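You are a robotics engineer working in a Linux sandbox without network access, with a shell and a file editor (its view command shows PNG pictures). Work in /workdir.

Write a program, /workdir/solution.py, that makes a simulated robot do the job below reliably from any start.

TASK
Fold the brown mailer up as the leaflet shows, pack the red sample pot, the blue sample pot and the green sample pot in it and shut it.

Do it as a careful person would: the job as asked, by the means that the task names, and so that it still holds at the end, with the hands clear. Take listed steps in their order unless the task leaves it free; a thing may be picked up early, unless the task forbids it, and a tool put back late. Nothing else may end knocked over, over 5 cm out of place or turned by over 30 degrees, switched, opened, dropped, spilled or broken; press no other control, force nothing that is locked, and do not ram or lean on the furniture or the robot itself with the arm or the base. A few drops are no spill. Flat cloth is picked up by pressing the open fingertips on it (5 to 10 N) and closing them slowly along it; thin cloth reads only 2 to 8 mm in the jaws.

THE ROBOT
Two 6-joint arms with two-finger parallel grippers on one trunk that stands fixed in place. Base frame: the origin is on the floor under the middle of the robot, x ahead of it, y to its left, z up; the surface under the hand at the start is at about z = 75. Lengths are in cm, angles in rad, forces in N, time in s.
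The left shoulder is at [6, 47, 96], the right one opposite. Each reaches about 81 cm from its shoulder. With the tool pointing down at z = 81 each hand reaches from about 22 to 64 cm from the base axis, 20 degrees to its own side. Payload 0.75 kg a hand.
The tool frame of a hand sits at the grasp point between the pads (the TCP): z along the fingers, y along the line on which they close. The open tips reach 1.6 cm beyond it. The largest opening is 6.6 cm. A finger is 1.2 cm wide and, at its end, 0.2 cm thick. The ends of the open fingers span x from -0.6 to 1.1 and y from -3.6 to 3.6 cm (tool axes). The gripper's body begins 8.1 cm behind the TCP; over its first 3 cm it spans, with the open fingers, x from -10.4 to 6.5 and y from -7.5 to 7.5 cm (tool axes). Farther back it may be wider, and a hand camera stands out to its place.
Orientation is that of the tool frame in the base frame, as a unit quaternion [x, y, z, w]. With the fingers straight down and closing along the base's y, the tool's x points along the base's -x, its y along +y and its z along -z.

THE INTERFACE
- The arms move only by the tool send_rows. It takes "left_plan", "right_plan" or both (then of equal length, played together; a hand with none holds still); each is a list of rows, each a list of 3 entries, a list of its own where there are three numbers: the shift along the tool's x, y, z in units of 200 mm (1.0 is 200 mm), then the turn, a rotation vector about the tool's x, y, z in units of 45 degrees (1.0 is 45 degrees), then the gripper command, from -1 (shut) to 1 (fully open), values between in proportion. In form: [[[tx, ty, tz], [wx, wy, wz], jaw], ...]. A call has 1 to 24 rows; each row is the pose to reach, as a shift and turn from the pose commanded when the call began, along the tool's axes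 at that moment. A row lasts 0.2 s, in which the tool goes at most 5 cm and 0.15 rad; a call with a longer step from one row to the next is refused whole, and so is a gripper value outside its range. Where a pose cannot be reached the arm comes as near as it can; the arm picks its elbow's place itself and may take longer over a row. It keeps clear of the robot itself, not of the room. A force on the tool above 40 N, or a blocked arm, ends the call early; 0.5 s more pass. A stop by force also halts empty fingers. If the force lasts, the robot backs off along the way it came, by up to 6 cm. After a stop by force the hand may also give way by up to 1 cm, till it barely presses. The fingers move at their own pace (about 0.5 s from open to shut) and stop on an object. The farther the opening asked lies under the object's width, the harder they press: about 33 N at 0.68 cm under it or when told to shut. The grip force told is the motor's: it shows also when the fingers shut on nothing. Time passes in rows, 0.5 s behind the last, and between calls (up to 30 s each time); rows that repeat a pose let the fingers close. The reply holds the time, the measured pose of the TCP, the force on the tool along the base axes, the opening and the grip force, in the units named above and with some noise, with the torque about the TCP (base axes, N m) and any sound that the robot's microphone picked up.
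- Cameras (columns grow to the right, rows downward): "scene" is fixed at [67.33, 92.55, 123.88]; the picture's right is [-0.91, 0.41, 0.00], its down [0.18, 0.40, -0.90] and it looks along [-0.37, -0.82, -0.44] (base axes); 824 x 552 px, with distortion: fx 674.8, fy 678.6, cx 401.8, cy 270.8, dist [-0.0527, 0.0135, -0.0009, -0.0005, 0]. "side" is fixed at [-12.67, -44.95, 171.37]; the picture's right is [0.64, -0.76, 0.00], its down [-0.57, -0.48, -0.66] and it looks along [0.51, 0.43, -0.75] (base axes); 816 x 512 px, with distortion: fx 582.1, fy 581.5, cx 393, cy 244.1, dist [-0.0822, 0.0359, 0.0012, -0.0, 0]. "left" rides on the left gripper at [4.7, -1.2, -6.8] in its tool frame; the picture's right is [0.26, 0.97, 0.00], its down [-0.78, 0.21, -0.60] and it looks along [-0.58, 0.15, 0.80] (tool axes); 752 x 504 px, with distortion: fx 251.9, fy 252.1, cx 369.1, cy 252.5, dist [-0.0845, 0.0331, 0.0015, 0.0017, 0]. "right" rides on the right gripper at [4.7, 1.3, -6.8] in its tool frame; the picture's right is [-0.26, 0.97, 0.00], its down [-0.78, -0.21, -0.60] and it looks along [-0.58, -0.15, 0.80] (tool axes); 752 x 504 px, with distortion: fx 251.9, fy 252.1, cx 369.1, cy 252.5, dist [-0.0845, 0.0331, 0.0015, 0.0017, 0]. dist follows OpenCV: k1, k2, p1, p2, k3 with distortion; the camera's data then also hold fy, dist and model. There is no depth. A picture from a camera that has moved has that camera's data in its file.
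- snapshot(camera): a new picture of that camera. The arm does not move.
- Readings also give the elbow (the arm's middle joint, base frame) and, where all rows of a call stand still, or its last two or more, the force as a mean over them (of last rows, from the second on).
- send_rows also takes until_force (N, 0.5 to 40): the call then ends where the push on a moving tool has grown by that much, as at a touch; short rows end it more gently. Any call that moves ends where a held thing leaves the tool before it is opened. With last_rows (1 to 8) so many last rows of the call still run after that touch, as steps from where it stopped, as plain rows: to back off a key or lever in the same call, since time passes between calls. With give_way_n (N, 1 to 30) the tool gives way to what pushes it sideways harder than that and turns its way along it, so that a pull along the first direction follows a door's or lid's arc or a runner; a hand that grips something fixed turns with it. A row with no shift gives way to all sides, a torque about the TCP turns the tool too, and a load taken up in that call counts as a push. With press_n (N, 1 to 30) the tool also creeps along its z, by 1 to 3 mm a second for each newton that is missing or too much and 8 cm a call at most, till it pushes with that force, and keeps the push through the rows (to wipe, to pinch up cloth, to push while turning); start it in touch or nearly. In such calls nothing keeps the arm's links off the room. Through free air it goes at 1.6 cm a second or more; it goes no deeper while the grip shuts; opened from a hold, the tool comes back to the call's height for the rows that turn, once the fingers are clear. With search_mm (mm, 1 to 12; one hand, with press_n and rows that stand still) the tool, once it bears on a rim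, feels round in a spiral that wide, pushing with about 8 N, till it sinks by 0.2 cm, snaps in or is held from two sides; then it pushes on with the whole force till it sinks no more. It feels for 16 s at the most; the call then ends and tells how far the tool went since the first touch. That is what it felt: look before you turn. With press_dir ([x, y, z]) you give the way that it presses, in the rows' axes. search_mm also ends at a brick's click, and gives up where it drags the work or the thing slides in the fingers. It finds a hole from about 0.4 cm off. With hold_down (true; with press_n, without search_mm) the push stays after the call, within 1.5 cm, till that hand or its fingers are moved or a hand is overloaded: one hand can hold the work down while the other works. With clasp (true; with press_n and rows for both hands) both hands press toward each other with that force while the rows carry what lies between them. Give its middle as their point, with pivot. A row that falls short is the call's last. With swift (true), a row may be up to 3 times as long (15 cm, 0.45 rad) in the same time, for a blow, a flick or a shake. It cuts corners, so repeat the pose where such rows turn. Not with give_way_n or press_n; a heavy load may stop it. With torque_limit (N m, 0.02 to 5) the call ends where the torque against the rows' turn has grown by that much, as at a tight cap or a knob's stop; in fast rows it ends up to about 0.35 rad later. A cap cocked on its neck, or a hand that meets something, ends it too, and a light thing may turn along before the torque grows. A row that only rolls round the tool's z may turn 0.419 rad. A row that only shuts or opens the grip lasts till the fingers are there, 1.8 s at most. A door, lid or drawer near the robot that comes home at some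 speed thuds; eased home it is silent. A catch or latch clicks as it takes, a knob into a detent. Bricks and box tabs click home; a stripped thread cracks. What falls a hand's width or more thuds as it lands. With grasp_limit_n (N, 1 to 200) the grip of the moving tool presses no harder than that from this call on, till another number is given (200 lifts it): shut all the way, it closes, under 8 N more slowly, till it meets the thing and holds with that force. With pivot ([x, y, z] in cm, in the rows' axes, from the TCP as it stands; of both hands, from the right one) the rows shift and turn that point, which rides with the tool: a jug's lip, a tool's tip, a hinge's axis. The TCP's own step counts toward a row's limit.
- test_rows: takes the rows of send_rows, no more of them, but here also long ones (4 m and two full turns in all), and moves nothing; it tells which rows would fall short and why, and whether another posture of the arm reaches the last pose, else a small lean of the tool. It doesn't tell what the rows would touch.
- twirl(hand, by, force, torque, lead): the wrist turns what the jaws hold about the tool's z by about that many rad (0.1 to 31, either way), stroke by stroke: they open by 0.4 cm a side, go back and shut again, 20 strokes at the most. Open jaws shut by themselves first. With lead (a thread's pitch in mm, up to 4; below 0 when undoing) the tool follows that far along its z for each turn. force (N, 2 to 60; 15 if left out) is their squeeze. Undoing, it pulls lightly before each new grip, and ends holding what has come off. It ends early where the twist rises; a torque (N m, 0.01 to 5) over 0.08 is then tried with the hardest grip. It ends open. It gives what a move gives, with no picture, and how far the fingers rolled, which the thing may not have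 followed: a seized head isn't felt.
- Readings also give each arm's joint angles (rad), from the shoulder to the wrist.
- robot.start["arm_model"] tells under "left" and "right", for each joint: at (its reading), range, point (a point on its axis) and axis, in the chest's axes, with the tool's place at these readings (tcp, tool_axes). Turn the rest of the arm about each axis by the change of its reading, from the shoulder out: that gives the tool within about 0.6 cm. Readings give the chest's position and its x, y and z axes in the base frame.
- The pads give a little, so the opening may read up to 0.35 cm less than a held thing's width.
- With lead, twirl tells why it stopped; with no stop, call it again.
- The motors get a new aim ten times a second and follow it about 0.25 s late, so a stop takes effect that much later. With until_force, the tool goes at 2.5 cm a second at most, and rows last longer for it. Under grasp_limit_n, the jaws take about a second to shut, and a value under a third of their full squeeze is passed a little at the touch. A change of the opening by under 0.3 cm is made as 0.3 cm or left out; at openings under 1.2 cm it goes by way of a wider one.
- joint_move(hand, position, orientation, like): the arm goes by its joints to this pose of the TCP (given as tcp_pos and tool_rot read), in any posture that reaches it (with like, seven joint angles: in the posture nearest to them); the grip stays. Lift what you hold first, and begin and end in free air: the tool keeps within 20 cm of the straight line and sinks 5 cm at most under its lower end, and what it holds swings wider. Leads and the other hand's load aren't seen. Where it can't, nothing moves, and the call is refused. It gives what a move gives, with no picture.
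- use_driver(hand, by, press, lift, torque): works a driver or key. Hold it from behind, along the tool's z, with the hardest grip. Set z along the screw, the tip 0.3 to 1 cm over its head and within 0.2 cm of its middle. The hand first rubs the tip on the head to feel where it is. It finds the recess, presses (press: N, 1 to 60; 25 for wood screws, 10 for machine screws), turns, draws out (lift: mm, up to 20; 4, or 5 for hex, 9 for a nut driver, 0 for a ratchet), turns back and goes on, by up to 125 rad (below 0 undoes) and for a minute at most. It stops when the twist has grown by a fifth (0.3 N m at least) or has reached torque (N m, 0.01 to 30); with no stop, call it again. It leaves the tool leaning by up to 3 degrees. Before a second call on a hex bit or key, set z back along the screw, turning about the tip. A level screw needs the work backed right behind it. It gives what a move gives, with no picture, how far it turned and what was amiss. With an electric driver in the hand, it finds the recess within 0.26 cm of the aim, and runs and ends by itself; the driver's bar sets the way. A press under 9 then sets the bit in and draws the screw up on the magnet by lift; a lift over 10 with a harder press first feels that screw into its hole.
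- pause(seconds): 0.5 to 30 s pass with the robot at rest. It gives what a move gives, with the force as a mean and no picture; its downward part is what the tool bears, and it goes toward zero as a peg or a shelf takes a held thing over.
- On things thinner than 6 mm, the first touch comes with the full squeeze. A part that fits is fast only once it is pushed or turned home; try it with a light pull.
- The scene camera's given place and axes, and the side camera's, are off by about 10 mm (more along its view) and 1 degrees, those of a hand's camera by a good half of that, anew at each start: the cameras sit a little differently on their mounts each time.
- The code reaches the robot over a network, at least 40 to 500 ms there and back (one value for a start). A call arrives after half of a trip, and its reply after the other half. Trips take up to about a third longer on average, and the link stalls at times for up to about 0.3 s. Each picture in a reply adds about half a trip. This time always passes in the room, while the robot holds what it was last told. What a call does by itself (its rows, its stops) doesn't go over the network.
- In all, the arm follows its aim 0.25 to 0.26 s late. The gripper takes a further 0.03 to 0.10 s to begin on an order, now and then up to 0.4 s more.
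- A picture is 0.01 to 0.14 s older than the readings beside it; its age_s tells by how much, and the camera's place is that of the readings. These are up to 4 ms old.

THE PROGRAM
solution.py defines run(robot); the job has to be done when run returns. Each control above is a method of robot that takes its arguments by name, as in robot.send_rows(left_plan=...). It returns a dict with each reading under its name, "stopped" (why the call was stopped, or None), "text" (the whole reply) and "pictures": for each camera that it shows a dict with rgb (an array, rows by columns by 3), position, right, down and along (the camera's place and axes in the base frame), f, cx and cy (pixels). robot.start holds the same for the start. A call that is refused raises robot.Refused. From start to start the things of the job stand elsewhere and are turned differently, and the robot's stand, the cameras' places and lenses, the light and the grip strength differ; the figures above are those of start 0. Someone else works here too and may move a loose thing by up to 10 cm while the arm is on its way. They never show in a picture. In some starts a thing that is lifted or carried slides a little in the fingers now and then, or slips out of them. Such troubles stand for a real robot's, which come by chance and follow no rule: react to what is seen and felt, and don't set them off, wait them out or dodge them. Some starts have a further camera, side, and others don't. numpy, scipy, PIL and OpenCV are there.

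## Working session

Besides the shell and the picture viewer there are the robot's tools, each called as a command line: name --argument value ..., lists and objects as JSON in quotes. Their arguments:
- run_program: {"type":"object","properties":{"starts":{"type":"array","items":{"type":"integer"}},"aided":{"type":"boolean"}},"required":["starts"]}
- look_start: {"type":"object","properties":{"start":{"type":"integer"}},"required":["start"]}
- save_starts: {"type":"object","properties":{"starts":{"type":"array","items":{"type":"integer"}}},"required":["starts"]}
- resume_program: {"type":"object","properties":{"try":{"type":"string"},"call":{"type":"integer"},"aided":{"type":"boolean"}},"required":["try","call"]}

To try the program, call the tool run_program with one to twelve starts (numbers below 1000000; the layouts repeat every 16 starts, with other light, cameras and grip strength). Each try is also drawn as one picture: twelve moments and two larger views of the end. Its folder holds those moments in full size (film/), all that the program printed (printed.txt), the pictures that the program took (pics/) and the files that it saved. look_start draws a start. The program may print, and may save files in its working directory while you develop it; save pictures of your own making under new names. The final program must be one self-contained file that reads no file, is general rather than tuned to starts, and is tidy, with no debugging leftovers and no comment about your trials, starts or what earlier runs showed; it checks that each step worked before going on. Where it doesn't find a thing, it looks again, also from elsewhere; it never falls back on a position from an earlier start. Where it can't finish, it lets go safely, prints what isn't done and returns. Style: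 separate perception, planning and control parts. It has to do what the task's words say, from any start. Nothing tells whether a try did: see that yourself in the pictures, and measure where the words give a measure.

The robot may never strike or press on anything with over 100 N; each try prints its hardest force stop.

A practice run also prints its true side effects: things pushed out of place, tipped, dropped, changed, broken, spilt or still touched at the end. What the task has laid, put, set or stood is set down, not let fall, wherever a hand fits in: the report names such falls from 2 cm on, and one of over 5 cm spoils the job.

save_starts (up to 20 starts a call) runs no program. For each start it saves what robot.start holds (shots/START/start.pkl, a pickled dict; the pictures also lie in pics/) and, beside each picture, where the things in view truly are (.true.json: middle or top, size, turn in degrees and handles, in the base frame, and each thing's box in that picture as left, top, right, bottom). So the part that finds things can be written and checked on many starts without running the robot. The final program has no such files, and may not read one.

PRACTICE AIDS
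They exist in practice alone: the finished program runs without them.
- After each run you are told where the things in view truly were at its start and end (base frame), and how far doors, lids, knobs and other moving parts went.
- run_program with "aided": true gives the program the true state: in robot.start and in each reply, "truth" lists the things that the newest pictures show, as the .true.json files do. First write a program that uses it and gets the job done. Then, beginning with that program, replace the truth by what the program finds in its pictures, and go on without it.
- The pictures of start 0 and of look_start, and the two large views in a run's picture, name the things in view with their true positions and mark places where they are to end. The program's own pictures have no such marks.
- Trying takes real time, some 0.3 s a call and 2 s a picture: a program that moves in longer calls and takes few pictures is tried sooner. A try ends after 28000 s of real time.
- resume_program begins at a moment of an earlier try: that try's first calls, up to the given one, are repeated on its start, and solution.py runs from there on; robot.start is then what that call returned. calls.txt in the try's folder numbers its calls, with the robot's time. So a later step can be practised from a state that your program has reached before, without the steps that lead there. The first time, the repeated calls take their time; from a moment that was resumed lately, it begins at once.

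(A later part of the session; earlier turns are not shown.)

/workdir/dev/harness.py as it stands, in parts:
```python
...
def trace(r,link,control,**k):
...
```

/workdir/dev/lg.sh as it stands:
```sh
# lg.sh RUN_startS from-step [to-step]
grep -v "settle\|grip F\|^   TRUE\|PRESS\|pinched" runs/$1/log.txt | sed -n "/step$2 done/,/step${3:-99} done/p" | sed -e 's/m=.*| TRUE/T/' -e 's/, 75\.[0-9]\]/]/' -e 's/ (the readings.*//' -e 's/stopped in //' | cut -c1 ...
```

```bash
cd /workdir; cat src/d_plan.py | sed -n '/^class Room/,$p'
```

```text
class Room:
    """What is known to stand on the table, and how the arms keep clear of it."""
    FAR, NEAR, ENOUGH = 67.0, 67.0, 1.5
    cooler = None

    def __init__(self, hands):
        self.hands = hands
        self.mailer, self.board, self.pots = None, None, {}

    def other(self, hand):
        return next(h for h in self.hands.values() if h is not hand)

    def cooler_gaps(self, points):
        if self.cooler is None:
            return np.full(len(points), np.inf)
        x, y, z = apply(inverse(self.cooler), points).T
        return np.linalg.norm(np.maximum([2 - x, np.abs(y) - 8, z - 22], 0), axis=0) - 5

    def fixed_gap(self, balls, fingers=True):
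        """How far the spheres are from the table, the robot's platform, the pots and the things beyond them."""
        x, y, z, r = balls.T
        solid = np.ones(len(r), bool) if fingers else r > 1
        gaps = [(z - r - TABLE)[solid], platform_gap(balls) - 0.5, self.cooler_gaps(balls[:, :3]) - r]
        for pot in self.pots.values():
            beside = np.maximum(np.hypot(x - pot[0], y - pot[1]) - POT_RADIUS, 0)
            gaps.append(np.hypot(beside, np.maximum(z - pot[2], 0)) - r)
        edge = -25 if self.board is None else self.board[:, 1].mean() - 22
        gaps.append(np.linalg.norm(np.maximum([39 - x, y - edge, z - TABLE - 28], 0), axis=0) - r)
        return min(gap.min() for gap in gaps)

    @staticmethod
    def ball_gap(balls, others):
        return (cdist(balls[:, :3], others[:, :3]) - balls[:, 3:] - others[:, 3]).min()

    def free_gap(self, hand, width, alone=False):
        """A function that tells how far the arm is from everything in a posture; alone, the other arm doesn't count."""
        others, card = self.other(hand).balls(), cKDTree(self.mailer.points())

        def gap(q):
            balls = hand.arm.balls(q, width)
            return min(self.fixed_gap(balls), np.inf if alone else self.ball_gap(balls, others) - 0.5,
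                       (card.query(balls[:, :3])[0] - balls[:, 3]).min() - 0.4)
        return gap

    def route(self, hand, goal, width):
        """Postures that lead the arm to the goal through free air, with as much room to spare as can be had."""
        arm, gap = hand.arm, self.free_gap(hand, width)
        ends = [(arm.forward(q)[:3, 3], gap(q)) for q in (hand.q, goal)]
        farthest = np.max([(self.FAR, self.NEAR), arm.extent(hand.q) + 1, arm.extent(goal) + 1], 0)

        def clear(q, care):
            tip = arm.forward(q)[:3, 3]
            needed = min(4 * care, *(room - 0.3 + 0.2 * care * np.linalg.norm(tip - end) for end, room in ends))
            return gap(q) > needed and np.all(arm.extent(q) < farthest + 5 * (1 - care))

        def passable(a, b, care):
            count = int(np.abs(b - a) @ [55, 50, 45, 14, 22, 12] / 3) + 2
            return all(clear(a + (b - a) * share, care) for share in (np.arange(1, count) * 0.618) % 1)

        if passable(hand.q, goal, 1.0):
            return [goal]
        nodes, chance = [], np.random.default_rng(0)
        for q in (hand.q, goal):
            T = arm.forward(q)
            for rise, back in ((6, 0), (12, 0), (22, 0), (0, 7), (6, 7), (14, 10)):
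                nodes += arm.postures(shifted(T, rise * UP - back * T[:3, 2]))
            for lift, bend in ((0.2, 0.1), (0.5, 0.45), (0.8, 0.7), (1.1, 0.9), (0.8, 0.3), (1.3, 0.7)):
                nodes += [np.r_[q[:3] + [0, -lift, bend], wrist[3:]] for wrist in (hand.q, goal)]
        for spread, care in ((0.5, 1.0), (1.0, 0.85), (1.0, 0.65), (1.5, 0.4)):
            shares = chance.uniform(size=(60, 1))
            nodes += list(hand.q + (goal - hand.q) * shares + [0, -0.25, -0.15, 0, 0, 0]
                          + spread * chance.normal(size=(60, 6)) * [0.3, 0.35, 0.35, 0.5, 0.5, 0.5])
            free = [q for q in nodes if hand.within_limits(q) > 0.05 and abs(q[4]) > BENT_WRIST and clear(q, care)]
            route = shortest_route([hand.q, goal, *free], np.array([2, 2, 2, 1, 1, 0.7]), partial(passable, care=care))
            if route:
                return route
        raise Trouble(f"no free way for the {hand.name} arm")

    def margin(self, hand, ways, q, others, slack=0.0):
        """The least margin (cm) to obstacles and joint limits on a path begun in posture q."""
        least, last, ahead = np.inf, ways[0], [ways[0], *subdivide(ways[0], ways[1:], 5.0, 0.3)]
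        while ahead:
            following = hand.posture(ahead[0].pose, q)
            if following is None:
                return -np.inf
            if np.abs(following - q).max() > 0.6:
                if np.max(np.divide(apart(last.pose, ahead[0].pose), (1.5, 0.09))) < 1:
                    return -np.inf
                ahead.insert(0, between(last, ahead[0], 0.5))
                continue
            q, last = following, ahead.pop(0)
            balls = hand.arm.balls(q, last.width)
            least = min(least, 15 * hand.within_limits(q), 7 * abs(q[4]) - 0.5, 5 * (q[2] - BENT_ELBOW),
                        self.fixed_gap(balls, fingers=False), platform_gap(balls) - slack,
                        self.FAR - np.max(balls[:, 0] + balls[:, 3]),
                        np.inf if others is None else self.ball_gap(balls, others))
        return least

    def best_posture(self, hand, ways, others=None, slack=0.0):
        """The posture in which to begin a path, and the path's margin."""
        options = [(q, self.margin(hand, ways, q, others, slack)) for q in hand.arm.postures(ways[0].pose)]

        def merit(option):
            q, margin = option
            return min(margin, self.ENOUGH) - 0.02 * np.abs(q - hand.q).sum() - 0.3 * max(abs(q[3]), abs(q[5]), 2.1)
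        return max(options, key=merit, default=(None, -np.inf))

    def footprint_gap(self, angles):
        """A function that tells how far the mailer, so folded, is from the other things at any place."""
        local = Mailer(np.eye(4), angles).points()[::2]
        things = [at_height(polygon_grid(self.board, 0.8), TABLE + BOARD)]
        things += [pot + [*np.multiply(cos_sin(a), POT_RADIUS), -z] for pot in self.pots.values()
                   if not self.in_mailer(pot) for a in range(0, 360, 30) for z in (0, 1.5)]
        tree = cKDTree(np.vstack(things))

        def gap(place):
            x, y, z = (points := apply(place, local)).T
            high = z > TABLE + 2
            return min(tree.query(points, distance_upper_bound=6)[0].min() - 0.4, self.FAR + 4 - x.max(),
                       np.min(x[high] - PLATFORM_FRONT, initial=np.inf), x.min() - 12, self.cooler_gaps(points).min())
        return gap

    def work_margin(self, place, work, hold, needed):
        """The least margin of a piece of work with the mailer at about this place; ends early below needed."""
        taking = [*placed(set_down(place), hold), Way(place @ hold[-1].pose, hold[-1].width)]
        q, least = self.best_posture(work.holder, taking, slack=self.ENOUGH)
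        if least < needed:
            return least
        holding = work.holder.arm.balls(work.holder.posture(place @ hold[-1].pose, q), hold[-1].width)
        for path, others in [*((path, holding) for path in work.paths), *((path, None) for path in work.unheld)]:
            least = min(least, self.best_posture(work.worker, placed(place, path), others, self.ENOUGH)[1])
            if least < needed:
                break
        return least

    def resting_place(self, near):
        """The nearest place at which the mailer can stand flat on the table, clear of the other things."""
        gap = self.footprint_gap(self.mailer.angles | lying_flat(self.mailer.angles))
        shifts = sorted(((dx, dy, 0) for dx in range(-6, 7) for dy in range(-4, 13)), key=np.linalg.norm)
        return next((place for shift in shifts if gap(place := on_table(*spot_of(near) + shift)) > 0.8), set_down(near))

    def choose_place(self, liked, shape, work, tilt=np.eye(4), staying=0.3):
        """The place and the hold that leave the work enough margin, near the liked (x, y, heading).

        The mailer stays where it is unless another place is better by staying."""
        def cost(spot):
            return 0.04 * np.linalg.norm((spot - liked) * [1, 1, 0.3])

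        spots = [np.add(liked, (dx, dy, turn)) for dx in range(-8, 9, 2) for dy in np.arange(-6, 17, 1.5)
                 for turn in range(-28, 29, 7)]
        gap, here = self.footprint_gap(shape), spot_of(self.mailer.place)
        ranked = sorted([(cost(here) - staying, here), *((cost(spot), spot) for spot in spots)], key=lambda pair: pair[0])
        best = (-np.inf, None, None)
        for spot_cost, spot in ranked:
            needed, place = max(best[0] + spot_cost, 0.3), on_table(*spot) @ tilt
            if needed >= self.ENOUGH:
                break
            free = min(self.ENOUGH, gap(place))
            for hold in work.holds if free > max(needed, 0.8) else []:
                margin = min(free, self.work_margin(place, work, hold, needed))
                if margin > needed:
                    best, needed = (margin - spot_cost, place, hold), margin
        if best[1] is None:
            raise Trouble("no room to work on the mailer")
        return best[1:]

    def slide_route(self, goal):
        """Places through which the mailer slides to the goal without meeting the other things.

        It goes tipped as it is at that end of the way at which it is tipped more."""
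        gap, tipped = self.footprint_gap(self.mailer.angles), min(self.mailer.place, goal, key=lambda T: T[2, 2])
        tilt = inverse(set_down(tipped)) @ tipped
        spots = level_route(spot_of(self.mailer.place), spot_of(goal), lambda spot: gap(on_table(*spot) @ tilt))
        return [on_table(*spot) @ tilt for spot in spots]

    def drag_leg(self, goal):
        """The first places of a slide, as far as the blank may go unwatched: it strays by a share of its way."""
        gap, (start, *places) = self.footprint_gap(self.mailer.angles), self.slide_route(goal)
        leg, count = [start], 0
        for place in places:
            for step in subdivide(Way(leg[-1]), [Way(place)], 1.0, 0.04):
                count += 1
                if count > max(4, 3 * gap(step.pose)):
                    return [*leg, step.pose]
            leg.append(place)
        return leg

    def drag_path(self, hand, places):
        """The tip poses that drag the blank through these places, from the spot on it that leaves most room.

        Close to its shoulder the arm is too stiff to press gently."""
        middle, options = blend(places[0], places[-1], 0.5), []
        for spots, best in ((TURNING_SPOTS, self.ENOUGH), (SLIDING_SPOTS, 0.2)):
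            for press in drag_presses(hand.arm, middle, spots):
                path = [place @ press for place in places]
                margin = self.best_posture(hand, [Way(T) for T in (shifted(path[0], 4 * UP), *path)])[1]
                reach = min(np.linalg.norm(T[:2, 3] - hand.arm.shoulder[:2]) for T in path)
                options.append((min(margin, card_gap([Way(press)], self.mailer.angles), 0.3 * (reach - 28), best), path))
        return max(options, key=lambda option: option[0])[1]

    def pot_route(self, hand, goal):
        """Tip poses that take a held pot upright, at its present height, to above the goal."""
        start, free = hand.way.pose, self.free_gap(hand, 2 * POT_RADIUS)

        def tip(spot):
            return pose(rot_z(np.radians(spot[2])) @ start[:3, :3], [*spot[:2], start[2, 3]])

        def gap(spot):
            q = hand.posture(tip(spot), hand.q)
            return -np.inf if q is None or abs(q[4]) < 0.15 else free(q)
        turn = np.degrees(difference(goal, start)[5])
        return [tip(spot) for spot in level_route(np.r_[start[:2, 3], 0], np.r_[goal[:2, 3], turn], gap)]

    def in_mailer(self, point):
        u, v, _ = apply(inverse(self.mailer.place), point)
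        return abs(u) < HALF_DEPTH and abs(v) < HALF_WIDTH

    def packed(self, colour):
        return colour in self.pots and self.in_mailer(self.pots[colour])

    def pot_top(self, point):
        """The middle of the lid of a pot that stands at this point: in the mailer, on the board or on the table."""
        floor = CARD if self.in_mailer([*point[:2], TABLE]) else BOARD if self.depth_in_board(point) > 0 else 0
        return np.array([*point[:2], TABLE + floor + POT_HEIGHT])

    def without(self, *colours):
        """The room as it is once these pots are out of the way."""
        room = copy(self)
        room.pots = {name: pot for name, pot in self.pots.items() if name not in colours}
        return room

    def depth_in_board(self, point):
        return -np.inf if self.board is None else cv2.pointPolygonTest(
            np.float32(self.board), tuple(map(float, point[:2])), True)

    def transfer(self, hand, pot, releases, needed):
        """The path from a grasp of the pot to one of the releases that leaves most margin, if more than needed."""
        gap, best = self.free_gap(hand, POT_OPENING, alone=True), (needed, None)
        for release in releases:
            for turn in (0, -20, 20, -40, 40, -60, -80):
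                grasp = pose(rot_z(np.radians(turn)) @ release[:3, :3], pot - POT_GRIP * UP)
                ways = [Way(shifted(grasp, rise * UP), POT_OPENING) for rise in (6, 0, 8)] + setting_down(release)
                q, margin = self.best_posture(hand, ways)
                if margin > best[0]:
                    margin = min(margin, gap(q), gap(hand.posture(grasp, q)) + 0.3, self.ENOUGH) - 0.002 * abs(turn)
                    best = max(best, (margin, ways), key=lambda option: option[0])
            if best[0] > self.ENOUGH - 0.3:
                break
        return best[1]

    def choose_transfer(self, colour):
        """The hand that moves a pot next, and its path: the left into the mailer, else the right to within its reach."""
        room, (left, right) = self.without(colour), self.hands.values()
        pot, release = self.pots[colour], self.mailer.place @ pot_release(colour)
        for needed in (0.6, 0.1):
            if ways := room.transfer(left, pot, [release], needed - 0.25):
                return left, ways
            for spot in self.handover_spots():
                azimuth = np.degrees(np.arctan2(*(spot - right.arm.shoulder)[1::-1]))
                releases = [pose(leaning(azimuth - turn, lean), spot - POT_GRIP * UP)
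                            for lean in (5, 18, 30, 42) for turn in (0, 30)]
                if room.transfer(left, spot, [release], needed) and (ways := room.transfer(right, pot, releases, needed)):
                    return right, ways
        raise Trouble(f"no hand gets the {colour} pot to the mailer")

    def handover_spots(self):
        """Free spots for a pot within the reach of both hands, the handiest first."""
        card = cKDTree(self.mailer.points()[:, :2])
        spots = [(x, y) for x in np.arange(26, 49, 2.0) for y in np.arange(-14, 14, 2.0)]
        spots = [spot for spot in spots if abs(self.depth_in_board(spot)) > 3 and card.query(spot)[0] > 5.5
< truncated lines 271-287 >
... hand.arm.extent(q)[1] < self.NEAR
                        and gap(q) > 3.5):
                    x, y, z = apply(inverse(T @ hand.mount), points).T
                    hidden = out_of_sight((T @ hand.mount)[:3, 3], points, self.blinds(hand, hand.arm.balls(q, OPEN)))
                    found.append((np.mean((np.abs(x) < 1.35 * z) & (np.abs(y) < 0.95 * z) & ~hidden), q))
            if len(found) >= 3 * count:
                break
        return sorted(found, key=lambda pair: -pair[0])[:count]


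def telling_postures(hand, options, target, count):
    """The postures whose pictures of the target tell most about the joints' offsets."""
    def information(q):
        _, points, axes = hand.arm.chain(q)
        J = np.c_[np.cross(axes, target - points), axes].T
        J = np.c_[J, np.eye(6)[:, [0, 1, 5]]] / sigmas_of(0.1, 0.4)[:, None]
        return J.T @ J
    known, chosen = np.diag(np.r_[np.full(6, 400.0), 1e-2, 1e-2, 1.0]), [hand.q]
    for _ in range(count):
        options = [q for q in options if np.abs(q - chosen[-1]).max() > 0.4] or options
        chosen.append(max(options, key=lambda q: np.linalg.slogdet(known + information(q))[1]
                          - 0.05 * np.abs(q - chosen[-1]).sum()))
        known = known + information(chosen[-1])
    return chosen[1:]


# ---- paths, in the mailer's frame

TIPPED = 13
# Fingertips turn the blank best on a side strip, whose narrow panels rub the table close to them.
TURNING_SPOTS = [(u, v, lean) for u, lean in ((0, 0), (-1.8, 0), (1.8, 0), (1.8, -14)) for v in (-15.9, 15.9)]
SLIDING_SPOTS = [(9, 0, 0), (18, 0, 0), (0, 0, 0)]


def card_gap(ways, angles):
    """How far the gripper, but for its fingertips, keeps from the mailer's raised panels."""
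    card = Mailer(np.eye(4), angles).points()
    tree = cKDTree(np.vstack([card[card[:, 2] > 1], -100 * UP]))
    balls = np.vstack([gripper_balls(way.pose, way.width) for way in ways])
    return (tree.query(balls[:, :3])[0] - balls[:, 3])[balls[:, 3] > 0.6].min() - CARD / 2


def drag_presses(arm, place, spots):
    """Two fingertips on these spots (u, v, lean), across the arm, so that its softest joint lets both bear alike."""
    shoulder = apply(inverse(place), arm.shoulder)
    return [pose(leaning(np.degrees(np.arctan2(v - shoulder[1], u - shoulder[0])), lean), [u, v, CARD]) for u, v, lean in spots]


def dragging(path):
    """The steps of fingertips that slide the blank along a path of tip poses (base frame).

    The blank only turns while it slides, so a turn is made with strokes to and fro, and the wrist winds up first."""
    winding = np.clip(0.7 * difference(path[-1], path[0])[5], -0.05, 0.05)
    path, poses = [path[0], *(nudged(T, np.r_[np.zeros(5), winding]) for T in path[1:])], []
    for a, b in zip(path, path[1:]):
        distance, angle = apart(a, b)
        strokes = int(np.ceil(max(0, 35 * angle - distance - 1) / 5))
        count = int(max(distance / 0.7, 10 * strokes, angle / 0.04)) + 1
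        for share in np.arange(1, count + 1) / count:
            T = blend(a, b, share)
            poses.append(shifted(T, T[:3, 0] * 1.25 * (1 - np.cos(2 * np.pi * strokes * share))))
    return [Way(T) for T in poses]


def strip_holds():
    """Ways for the right hand to pin the flat right strip down under its open fingertips."""
    return [[Way(pose(leaning(90, lean), [0, -v, z])) for z in (5, CARD)] for v, lean in ((19.5, 24), (20.5, 32))]


def edge_lift(edge, inward, length, angle):
    """The outer finger's pad against a flat flap's edge, once friction has lifted the flap by this angle."""
    R = leaning(np.degrees(np.arctan2(inward[1], inward[0])), 10, -90)
    c, s = cos_sin(angle)
    outward, onward = UP * s - inward * c, UP * c + inward * s
    pad = edge + inward * length + outward * (length - np.interp(angle, [60, 90], [0, 0.5]))
    push = onward * np.interp(angle, [0, 35], [0, 1.5]) - outward * np.interp(angle, [10, 60], [2.5, 1.0])
    return Way(pose(R, pad + R[:, 1] * np.sign(R[2, 1]) * OPEN / 2), OPEN, push)


def ear_lift(end, angle):
    return edge_lift(np.array([8.3 * end, HALF_WIDTH + EAR, 0]), np.array([0, -1.0, 0]), EAR, angle)


def ear_grasp(end, wall, ear, out=0.0, width=0.0):
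    """The fingers round the left ear of a wall, with the wall and the ear at these angles."""
    (c, s), (ce, se), (cs, ss) = cos_sin(wall), cos_sin(ear), cos_sin(30)
    up_wall, off_wall = np.array([end * c, 0, s]), np.array([-end * s, 0, c])
    along_ear = ce * np.array([0, 1.0, 0]) + se * off_wall
    z, x = -cs * along_ear - ss * up_wall, ss * along_ear - cs * up_wall
    tip = np.array([HALF_DEPTH * end, HALF_WIDTH, CARD / 2]) + 2.3 * up_wall + (1.9 + out) * along_ear
    return Way(pose(np.c_[x, np.cross(z, x), z], tip), width)


def wall_swing(end, beyond):
    """Swings a wall by its ear from beyond this angle far over the base, so that it springs back to upright."""
    stations = ((15, 54), (30, 50), (45, 43), (60, 32), (75, 18), (90, 0), (105, -15), (120, -25), (135, -32),
                (150, -36), (165, -38), (175, -39))
    return [ear_grasp(end, wall, ear) for wall, ear in stations if wall > beyond + 5]


def wall_return(end):
    """Brings the wall back upright and leaves its ear a little raised."""
    return [*wall_swing(end, 80)[-2::-1], ear_grasp(end, 90, 30), ear_grasp(end, 90, 15),
            ear_grasp(end, 90, 15, out=7, width=4)]


def tipping(side, angles):
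    """The motion that raises one side of the mailer, and the creases that the table bends on the other.

    Ears that still stick out keep the outer wall under them flat."""
    if angles[part_name(-side, "outer")] > 45:
        return turn_about(np.array([0, -side * STRIP_HINGE, 0]), [side, 0, 0], TIPPED), {}
    return turn_about(np.array([0, -side * (STRIP_HINGE + WALL), 0]), [side, 0, 0], TIPPED), strip_shape(-side, 0, TIPPED)


def approach(way, distance):
    """A way and the one before it, from which the fingers come straight on."""
    return [way._replace(pose=shifted(way.pose, -distance * way.pose[:3, 2]), push=np.zeros(3)), way]


def wall_hold(side, v, lean, roll):
    """The hand on this side takes the front wall between its fingers."""
    return approach(Way(pose(leaning(-90 * side, lean, roll), [-HALF_DEPTH, v, 3.5]), 3.5), 5.5)


def balanced_holds(side):
    """Holds near the line about which the tipped mailer balances."""
    return [wall_hold(side, 0.8, 40, 180), wall_hold(side, 0.8, 35, 0)]


def aside_holds(side):
    """Holds that leave the other side of the mailer free."""
    return [wall_hold(side, v * side, lean, 180) for v, lean in ((3, 35), (3, 42), (4, 24), (5.3, 10))]


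def flap_fold(hinge, outward, inward, R, crease):
    """One fingertip pushes a flap over, while the other keeps behind the panel that it hangs on."""
    ways = []
    for angle in range(-40, 141, 15):
        (c, s), radius = cos_sin(angle), np.interp(angle, [95, 140], [3.5, 3.0])
        offset = radius * s + np.interp(angle, [70, 110], [-0.35, 0.2])
        width = max(1.4, offset + np.interp(angle, [100, 135], [1.2, 0.4]))
        push = 0.6 * crease_moment(max(angle, 0), crease) / radius * (inward * max(c, 0) - outward * s)
        ways.append(Way(pose(R, hinge + outward * radius * c + inward * (offset - width / 2)), width, push))
    return [*approach(ways[0], 5), *ways[1:]]


def ear_fold(end, side, wall, lean=64):
    """Folds an ear in, and at the end brings its wall upright from this angle."""
    foot = np.array([HALF_DEPTH * end, HALF_WIDTH * side, 0])
    ways = flap_fold(foot + 2.7 * UP, np.array([0, side, 0]), np.array([-end, 0, 0]), leaning(-90 * side, lean), crease=5.6)
    return [placed(turn_about(foot, [0, end, 0], np.interp(i, [9, 13], [90 - wall, 0])), [way])[0] for i, way in enumerate(ways)]


def on_inner_wall(side, outer, inner, u, radius):
    """A point on the face of the inner wall that lay on the table, and the way in which it is pushed."""
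    frame = Mailer(np.eye(4), strip_shape(side, outer, inner)).frames[part_name(side, "inner")]
    return apply(frame, [u, side * (STRIP_HINGE + WALL + STRIP_TOP + radius), -CARD / 2]), frame[:3, 2]


def strip_raise(side, lean=70):
    """Shut fingers go under a side strip and bend it up over the base."""
    ways = []
    for outer, inner in ((-6, -6), (8, 10), (20, 27), (35, 48), (50, 70), (65, 92), (78, 112), (90, 132), (92, 155)):
        point, onward = on_inner_wall(side, outer, inner, -1.5, 4.2)
        tip = point - onward * np.interp(inner, [0, 60], [1.8, 0.3])
        ways.append(Way(pose(leaning(-90 * side, lean), tip), 0.0, onward * crease_moment(max(outer, 0), 12) / 10.5))
    return [ways[0]._replace(pose=shifted(ways[0].pose, [0, 4.5 * side, 0.5])), *ways]


def roll_push(side, radius, outer, inner):
    """One fingertip pushes the inner wall over, this far from its crease, while the other keeps outside the outer wall."""
    point, onward = on_inner_wall(side, outer, inner, 0.6, np.interp(inner, [100, 230], [radius - 0.4, radius]))
    point = point - onward * np.interp(inner, [80, 120, 180], [0.8, 0.2, 0])
    beyond = STRIP_HINGE + WALL * cos_sin(outer)[0] + np.interp(inner, [195, 215, 250], [1.0, 0.6, 0.2])
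    width = np.clip(beyond - point[1] * side, 1.4 if inner < 200 else 0, OPEN)
    inward = np.interp(outer, [50, 90], [0, 1.5]) * np.interp(inner, [205, 230], [1, 0])
    down = np.interp(inner, [110, 190, 230, 255], [0, 3, 2.5, 0]) * 3.9 / radius
    return Way(pose(leaning(0, 20, 180), point + [0, side * width / 2, 0]), width, np.array([0, -side * inward, -down]))


def strip_roll(side, outer=53, inner=84, tilt=27):
    """Rolls a side strip, raised to these angles, over the ears; the last two ways shut the fingers on it.

    One that is half rolled already is first pushed upright by the outer finger, with the hand tilted."""
    push = partial(roll_push, side, 4.8 if inner - outer < 70 else 4.1)
    if inner - outer < 70:
        upright = max(inner + 105 - outer, 135)
        ways = [push(*station) for station in np.linspace((outer, inner), (90, upright), 6)]
        away = -on_inner_wall(side, outer, inner, 0, 0)[1]
        shifts = (2 * away + 4 * UP, 1.5 * away)
    else:
        upright, R, ways = min(inner + 88 - outer, 215), rot_exp([-side * np.radians(tilt), 0, 0]) @ leaning(0, 20, 180), []
        for angle in np.linspace(outer - 2, 90, 5):
            c, s = cos_sin(angle)
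            pad = np.array([0.6, side * (STRIP_HINGE + 5.4 * c + 0.2), 5.4 * s])
            ways.append(Way(pose(R, pad - R[:, 1] * np.sign(R[1, 1]) * side * OPEN / 2), OPEN, np.array([0, -side * 2.5 * s, 0])))
        ways += [between(ways[-1], push(90, upright), share) for share in (0.35, 0.7, 1)]
        shifts = (np.array([0, side, 0]) - 4 * R[:, 2], np.array([0, side, 0]))
    ways += [push(90, angle) for angle in range(150, 271, 15) if angle > upright + 4]
    return [Way(shifted(ways[0].pose, shift), ways[0].width) for shift in shifts] + ways


def strip_grasp(side):
    """The fingers come down on both sides of a wall that is rolled in but not yet locked."""
    way = Way(pose(leaning(0, 20, 180), [0.6, side * (STRIP_HINGE - 0.9), 1.8]), 4.0)
    return [Way(shifted(way.pose, height * UP), way.width) for height in (8.5, 5.5, 0)]


def pot_release(colour):
    """The tip's pose where a pot is set down; the pots stand staggered, so that the fingers have room."""
    u, v, azimuth, lean = {"red": (2.4, -3.2, -15, 24), "blue": (2.4, 3.2, 15, 24), "green": (-1.3, 0, 0, 11)}[colour]
    return pose(leaning(azimuth, lean, 180), [u, v, CARD + POT_HEIGHT - POT_GRIP])


def setting_down(release):
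    return [Way(shifted(release, rise * UP), POT_LOOSE) for rise in (8, 0)]


LID_FOOT = np.array([HALF_DEPTH, 0, WALL + CARD / 2])


def lid_hold(side, lean=75, height=6.0):
    """The hand on this side takes the upright lid between its fingers, past the flat wing."""
    return approach(Way(pose(leaning(-90 * side, lean), LID_FOOT + [0, side * (WING_HINGE - 1.5), height]), 4.0), 8.5)


def wall_righting(back):
    """The open right hand forks the flat wing and swings the back wall from this angle to just past upright."""
    fork = approach(Way(pose(leaning(75, 75), LID_FOOT + [0, -10, 8.5]), 3.0), 5.5)
    stations = [placed(turn_about(np.array([HALF_DEPTH, 0, 0]), [0, 1, 0], 90 - angle), fork)
                for angle in (*np.linspace(back, 101, 4), 92)]
    return [stations[0][0], *(way for _, way in stations), stations[-1][0]]


def wing_fold(side, lean=72):
    return flap_fold(LID_FOOT + [0, side * WING_HINGE, 6.3], np.array([0, side, 0]), np.array([-1, 0, 0]),
                     leaning(-90 * side, lean), crease=10.3)


def tuck_roll(lean=84):
    """The left hand takes the tuck flap from the side, turns it about its crease and half way back, and leaves."""
    crease = LID_FOOT + LID * UP
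    grasp = Way(pose(leaning(-90, lean, 180), crease + [0, 5.8, 2.9]), 4.0)
    turns = [Way(turn_about(crease, [0, -1, 0], angle) @ grasp.pose, 0.0) for angle in (*range(0, 136, 15), 115, 95, 75)]
    return [*approach(grasp, 5), *turns, approach(turns[-1]._replace(width=3.5), 4)[0]]


def corner_pinch(angles, spare=0.0):
    """The fingers over the corner between the lid and the tuck flap; on an upright lid they come from the left."""
    frames, crease = Mailer(np.eye(4), angles).frames, PANELS["tuck"].hinge
    on_lid, on_tuck = (apply(frames[name], crease + [way, 0, -CARD / 2]) for name, way in (("lid", -3.2), ("tuck", 3.2)))
    middle = (on_lid + on_tuck) / 2
    R = fingers_along(middle - apply(frames["lid"], crease), on_lid - on_tuck)
    R = R @ rot_y(np.radians(np.interp(angles["lid"], [0, 65], [-42, 0])))
    along, across = frames["lid"][:3, 0], frames["lid"][:3, 2]
    push = across * crease_moment(max(angles["lid"], 0), 16.5) / 10 - along * np.interp(angles["lid"], [30, 65], [4, 0])
    return Way(pose(R, middle), min(np.linalg.norm(on_lid - on_tuck) + spare, OPEN), push)


def lid_push(lid, lean, width, force):
    """One fingertip on the lid, the other out in front of it."""
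    frame = Mailer(np.eye(4), {"back": 90, "lid": lid}).frames["lid"]
    R, (c, s) = leaning(0, lean, 90), cos_sin(lean)
    pad = apply(frame, PANELS["tuck"].hinge + [-3.2, 0, -CARD / 2])
    return Way(pose(R, pad - np.array([c, 0, s]) * width / 2), width, frame[:3, 2] * force)


def shutting(angles):
    """Pinches the tuck flap in, leads it behind the front wall, lets it go and presses the lid home."""
    over = corner_pinch(angles, spare=1.2)._replace(push=np.zeros(3))
    ways = [*approach(over, 5), *(corner_pinch(angles | {"tuck": tuck}) for tuck in np.linspace(angles["tuck"], 120, 4))]
    ways += [corner_pinch({"back": np.interp(lid, [0, 30], [angles["back"], 90]), "lid": lid, "tuck": 120})
             for lid in range(10, 71, 10)]
    return ways + [lid_push(*station) for station in ((72, 28, 4.2, 3), (73, 18, 6.2, 3), (80, 15, 6.4, 4), (90, 15, 6.4, 8))]
```

```bash
cd /workdir; cat dev/dry.py; cat dev/dryall.sh; W=200 sh dev/lg.sh 075_start64 5 6 | head -20; cat tmp/a1.py
```

```text
"""kinematic dry run of the whole job: python3 dev/dry.py seed layouts..."""
import sys,traceback; sys.path.insert(0,'/workdir/tmp')
from p1 import *
import job
S={}
def caller(n=2):
    f=sys._getframe(n); out=[]
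    while f and len(out)<3:
        if f.f_code.co_filename.endswith('job.py') and f.f_code.co_name not in('follow','change','shift','play','attempt'): out.append(f.f_code.co_name)
        f=f.f_back
    return '<'.join(out)
def setq(h,q,w=None):
    h.link.reply[h.name+'_joint angles']=list(np.insert(q-h.offsets,2,0))
    if w is not None: h.link.reply[h.name+'_grip_width']=w
def audit(h,q,w):
    j=S['j']; b=h.arm.balls(q,w); R=j.room
    g={'arms':R.ball_gap(b,R.other(h).balls()),'plat':platform_gap(b),'table':(b[:,2]-b[:,3]-TABLE)[b[:,3]>1].min(),'lim':10*h.within_limits(q),'far':72-np.max(b[:,0]+b[:,3])}
    for k,v in g.items():
        if v<0.0:
            key=(k,h.name[0],caller(3)); S['bad'][key]=min(S['bad'].get(key,9),round(float(v),1))
def play(h,ways,**k):
    st=(h.q,h.loaded,h.way,h.drift); h.targets(ways); h.q,h.loaded,h.way,h.drift=st
    for i,w in enumerate(ways):
        h.aim(w)
        if i%2==0: audit(h,h.q,w.width)
    S['t']+=0.2*len(ways)+0.7
    w=ways[-1].width
    if w<0.05: w=3.7 if 'pot' in caller() else 0.5 if 'wing' in caller() else 0.2
    setq(h,h.q,w)
def jump(h,q):
    S['t']+=2.5; h.q=h.loaded=q; h.way=Way(h.arm.forward(q),h.way.width); setq(h,q)
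job.Hand.play=play; job.Hand.jump=jump
def wait(l,s): S['t']+=s
job.Link.wait=wait
job.Hand.touch_down=lambda h,d,f: h.shift(-UP*d,push=-UP*f)
job.Job.view=lambda j,h: None
job.Job.spot_pot=lambda j,v,c,n,h: True
job.Job.mailer_stays=lambda j,h: True
job.find_board=lambda v,p: S['board']
def recog(view,guesses,hinges,freedom):
    m=guesses[0]; c=S['rng']; k=S.pop('err',0.3)
    a=m.angles|{n:m.angles[n]+c.normal()*2 for n in hinges if 'ear' in n or 'outer' in n or 'inner' in n}
    p=nudged(m.place,np.r_[c.normal(size=2)*k,0,0,0,c.normal()*0.04*k])
    return Fit(Mailer(p,a),[],1,200,{})
job.recognise=recog
def calibrate(j):
    for h in j.hands.values(): j.park(h)
    for h in (j.right,j.left):
        options=j.room.viewpoints(h,j.mailer.points()[::20],(-150,50) if h is j.left else (0,130),(0,50),(26,34),80)
        for q in telling_postures(h,[q for _,q in options],j.mailer.point(4,0,0),5): j.travel(h,q)
        j.park(h)
    for h in j.hands.values(): h.calibrate(np.radians(S['rng'].normal(size=6)*[1.2,0.7,0.7,3,1.5,3]))
    j.room.pots,j.room.board={},None
    j.room.cooler=S['cooler']
    j.view_from(j.left,at_height(66 * np.transpose(cos_sin(np.arange(30, 61, 3))), TAPS_HEIGHT),(-15, 35), (50, 70), (28, 34))
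job.Job.calibrate=calibrate
_fp=job.Job.find_pots
def fp(j):
    if not j.room.pots: j.room.pots=dict(S['pots'])
    _fp(j)
job.Job.find_pots=fp
_drag=job.Job.drag
def drag(j,g):
    p=j.mailer.place; _drag(j,g); S['err']=0.04*apart(p,j.mailer.place)[0]+0.1; S['n']+='d'
job.Job.drag=drag
_tow=job.Job.tow
def tow(j,g): _tow(j,g); S['n']+='t'; S['err']=0.2
job.Job.tow=tow
_roll=job.Job.roll_strip
def roll(j,s): _roll(j,s); j.link.clicks+=2*(S['rng'].uniform()<0.5)
job.Job.roll_strip=roll
_press=job.Job.press_strip
def press(j,s): j.link.clicks+=2; _press(j,s)
job.Job.press_strip=press
_begin=job.Job.begin
def begin(j,h,*paths):
    try: return _begin(j,h,*paths)
    except Trouble as e:
        if os.environ.get('WHY') and 'no room' in str(e):
            print('WHY',caller(),xyh(j.mailer.place))
            for p in paths: why(j.room,h,p,j.room.other(h).balls()); print('   -')
        raise
job.Job.begin=begin
def dry(i,seed):
    j=mk(i); j.link.reply=dict(j.link.reply); S.update(j=j,cooler=pose(rot_z(np.pi/4),[46.15,52.95,95]) if i==4 else None,bad={},t=0,n='',rng=np.random.default_rng(seed*100+i),pots=dict(j.room.pots),board=j.room.board); j.room.pots={}; j.room.board=None
    out=[]; t0=time.process_time()
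    for k,(name,step) in enumerate(j.steps()):
        for count in range(int(os.environ.get('TRIES',3))):
            try:
                if count and j.room.board is not None: j.look(j.left); j.find_pots()
                step(); break
            except Trouble as e:
                tb=traceback.extract_tb(e.__traceback__); out.append(f'  s{k} {e} '+'>'.join(t.name for t in tb[1:-1])+f' at {xyh(j.mailer.place).round(0)}')
                pickle.dump(j,open(f'/workdir/tmp/dry{i}.pkl','wb')) if len(out)==1 else None
                j.clear_hands()
        else: out.append('  GAVE UP'); break
    print(i,f"t={S['t']:.0f} cpu={time.process_time()-t0:.0f}",S['n'],' '.join(f'{k[0]}/{k[1]}/{k[2]}:{v}' for k,v in S['bad'].items()),*('\n'+o for o in out),flush=True)
if __name__=='__main__':
    for i in map(int,sys.argv[2:]): dry(i,int(sys.argv[1]))
export OMP_NUM_THREADS=1 OPENBLAS_NUM_THREADS=1; cd /workdir
(timeout 570 python3 dev/dry.py $1 0 1 2 3 4 5 6 7 > tmp/d0.txt 2>&1 &  timeout 570 python3 dev/dry.py $1 8 9 10 11 12 13 14 15 > tmp/d1.txt 2>&1; wait); cat tmp/d0.txt tmp/d1.txt | cut -c1-260
== step5 done: call 360 t=778 cpu=1
  [378] look#19 T [35.6, 20.7, 78.1] -7.0 tilt11 front=89 back=85 lbe=5 lfe=4 lo=2 lt=5 li=5 rbe=96 rfe=95 ro=52 rt=29 ri=2
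  place [31.01 17.39  3.  ]
  [391] look#20 T [35.3, 20.6] -7.0 tilt0 front=89 back=84 lbe=5 lfe=5 rbe=96 rfe=95 ro=51 rt=29 ri=2
Trouble: the right arm has no room for its path.
  !! [391] t=863 lock_side>lower_side>hold_at>move_to>take_hold>reach>begin
  [397] look#22 T [35.3, 20.6] -7.0 tilt0 front=89 back=84 lbe=5 lfe=5 rbe=96 rfe=95 ro=51 rt=29 ri=2
  place [31.01 17.39  3.  ]
  [414] look#23 T [31.7, 17.3, 76.5] 3.0 tilt9 front=90 back=84 lbe=5 lfe=5 rbe=96 rfe=95 ro=51 rt=29
  [448] send_rows row 2 (right hand): the held thing left the tool; the commanded pose is now the measured one []
  [466] look#24 T [31.4, 17.1, 76.2] 3.0 tilt6 front=89 back=88 lbe=5 lfe=4 rbe=90 rfe=90 ro=90 rt=71 ri=104
The right wall stands, but its tabs were not heard to click.
== step6 done: call 484 t=1054 cpu=30
import sys; sys.path.insert(0,'/workdir/dev')
from dv import *
import job
sys.modules['__main__'].__dict__.update({k:v for k,v in job.__dict__.items() if not k.startswith('__')})
j,n,T=pickle.load(open('runs/073_start61/t155.pkl','rb'))
R=j.room; P=j.mailer.place; print(xyh(P),j.mailer.angles['left back ear'],R.board,R.cooler)
for ear in (45,50,54,58,62):
    path=[ear_grasp(1,0,ear,out=5,width=3),ear_grasp(1,0,ear),*wall_swing(1,0),*wall_return(1)]
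    print(ear); why(R,j.left,placed(P,path),j.right.balls())
end=1
paths=[[ear_grasp(end,0,50,out=4.5,width=3),ear_grasp(end,0,50),*wall_swing(end,0),*wall_return(end)],[ear_lift(end,a) for a in (0,45,95)]]
gap=R.footprint_gap({})
for h in (-14,-7,0,7,14):
  print('h',h)
  for y in (10,13,16,19,22):
    print(y,' '.join('%4.1f/%4.1f'%(max(-9,gap(on_table(x,y,h))),max(-9,R.best_posture(j.left,placed(on_table(x,y,h),paths[0]),None,1.5)[1])) for x in range(31,46,2)))
```

```bash
cd /workdir; python3 - <<'E'
import re,glob,numpy as np
for f in sorted(glob.glob('runs/07[345]_*/trace.txt')+glob.glob('runs/068_*/trace.txt')):
    last=None
    for l in open(f):
        m=re.search(r'\| \[([-\d.]+), ([-\d.]+)\] ([-\d.]+)',l)
        if not m: continue
        p=np.array(m.groups(),float); who=l.split()[1]
        if last is not None and np.linalg.norm(p[:2]-last[:2])>1.5 and not re.search('rub|carry|tow|drag',who+lw): print(f.split('/')[1],l.split()[0],lw,who,last,p)
        last,lw=p,who
E
ls runs/075_start66 | grep -v "pkl\|jpg"; tail -5 runs/075_start66/calls.txt | cut -c1-200
```

```text
075_start64 566 let_go<clear_hands draw_back<let_go [37.7 15.6 -1. ] [37.1 13.   2. ]
075_start72 774 let_go<clear_hands draw_back<let_go [36.9 21.9 -6. ] [35.8 18.3 -1. ]
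075_start72 792 settle<reach grip<take_hold [35.8 18.2 -1. ] [ 36.7  16.8 -11. ]
075_start72 808 let_go<clear_hands draw_back<let_go [37.4 17.2 -6. ] [37.  14.1 -2. ]
075_start74 269 insist<pinch_flap push_ear<fold_ear [34.8 18.2  7. ] [36. 17. -2.]
075_start77 564 let_go<clear_hands draw_back<let_go [37.6 15.9 -1. ] [37.5 10.1  0. ]
075_start77 640 let_go<clear_hands draw_back<let_go [38.3  8.3 -3. ] [38.3  6.4 -2. ]
075_start77 653 travel<begin reach<take_hold [38.3  6.4 -2. ] [39.2  8.6 -3. ]
075_start77 660 let_go<clear_hands draw_back<let_go [40.   8.9 -3. ] [39.5  5.2 -3. ]
075_start77 672 travel<begin reach<take_hold [39.5  5.2 -3. ] [40.5  7.7 -3. ]
075_start77 679 let_go<clear_hands draw_back<let_go [41.2  8.1 -2. ] [40.7  4.6 -3. ]
calls.txt
film
film.png
log.txt
pics
printed.txt
settle.txt
solution.py
trace.txt
969 1598.1 s joint_move
970 1599.1 s pause
971 1599.2 s snapshot
972 1602.8 s joint_move
973 1603.9 s pause
```

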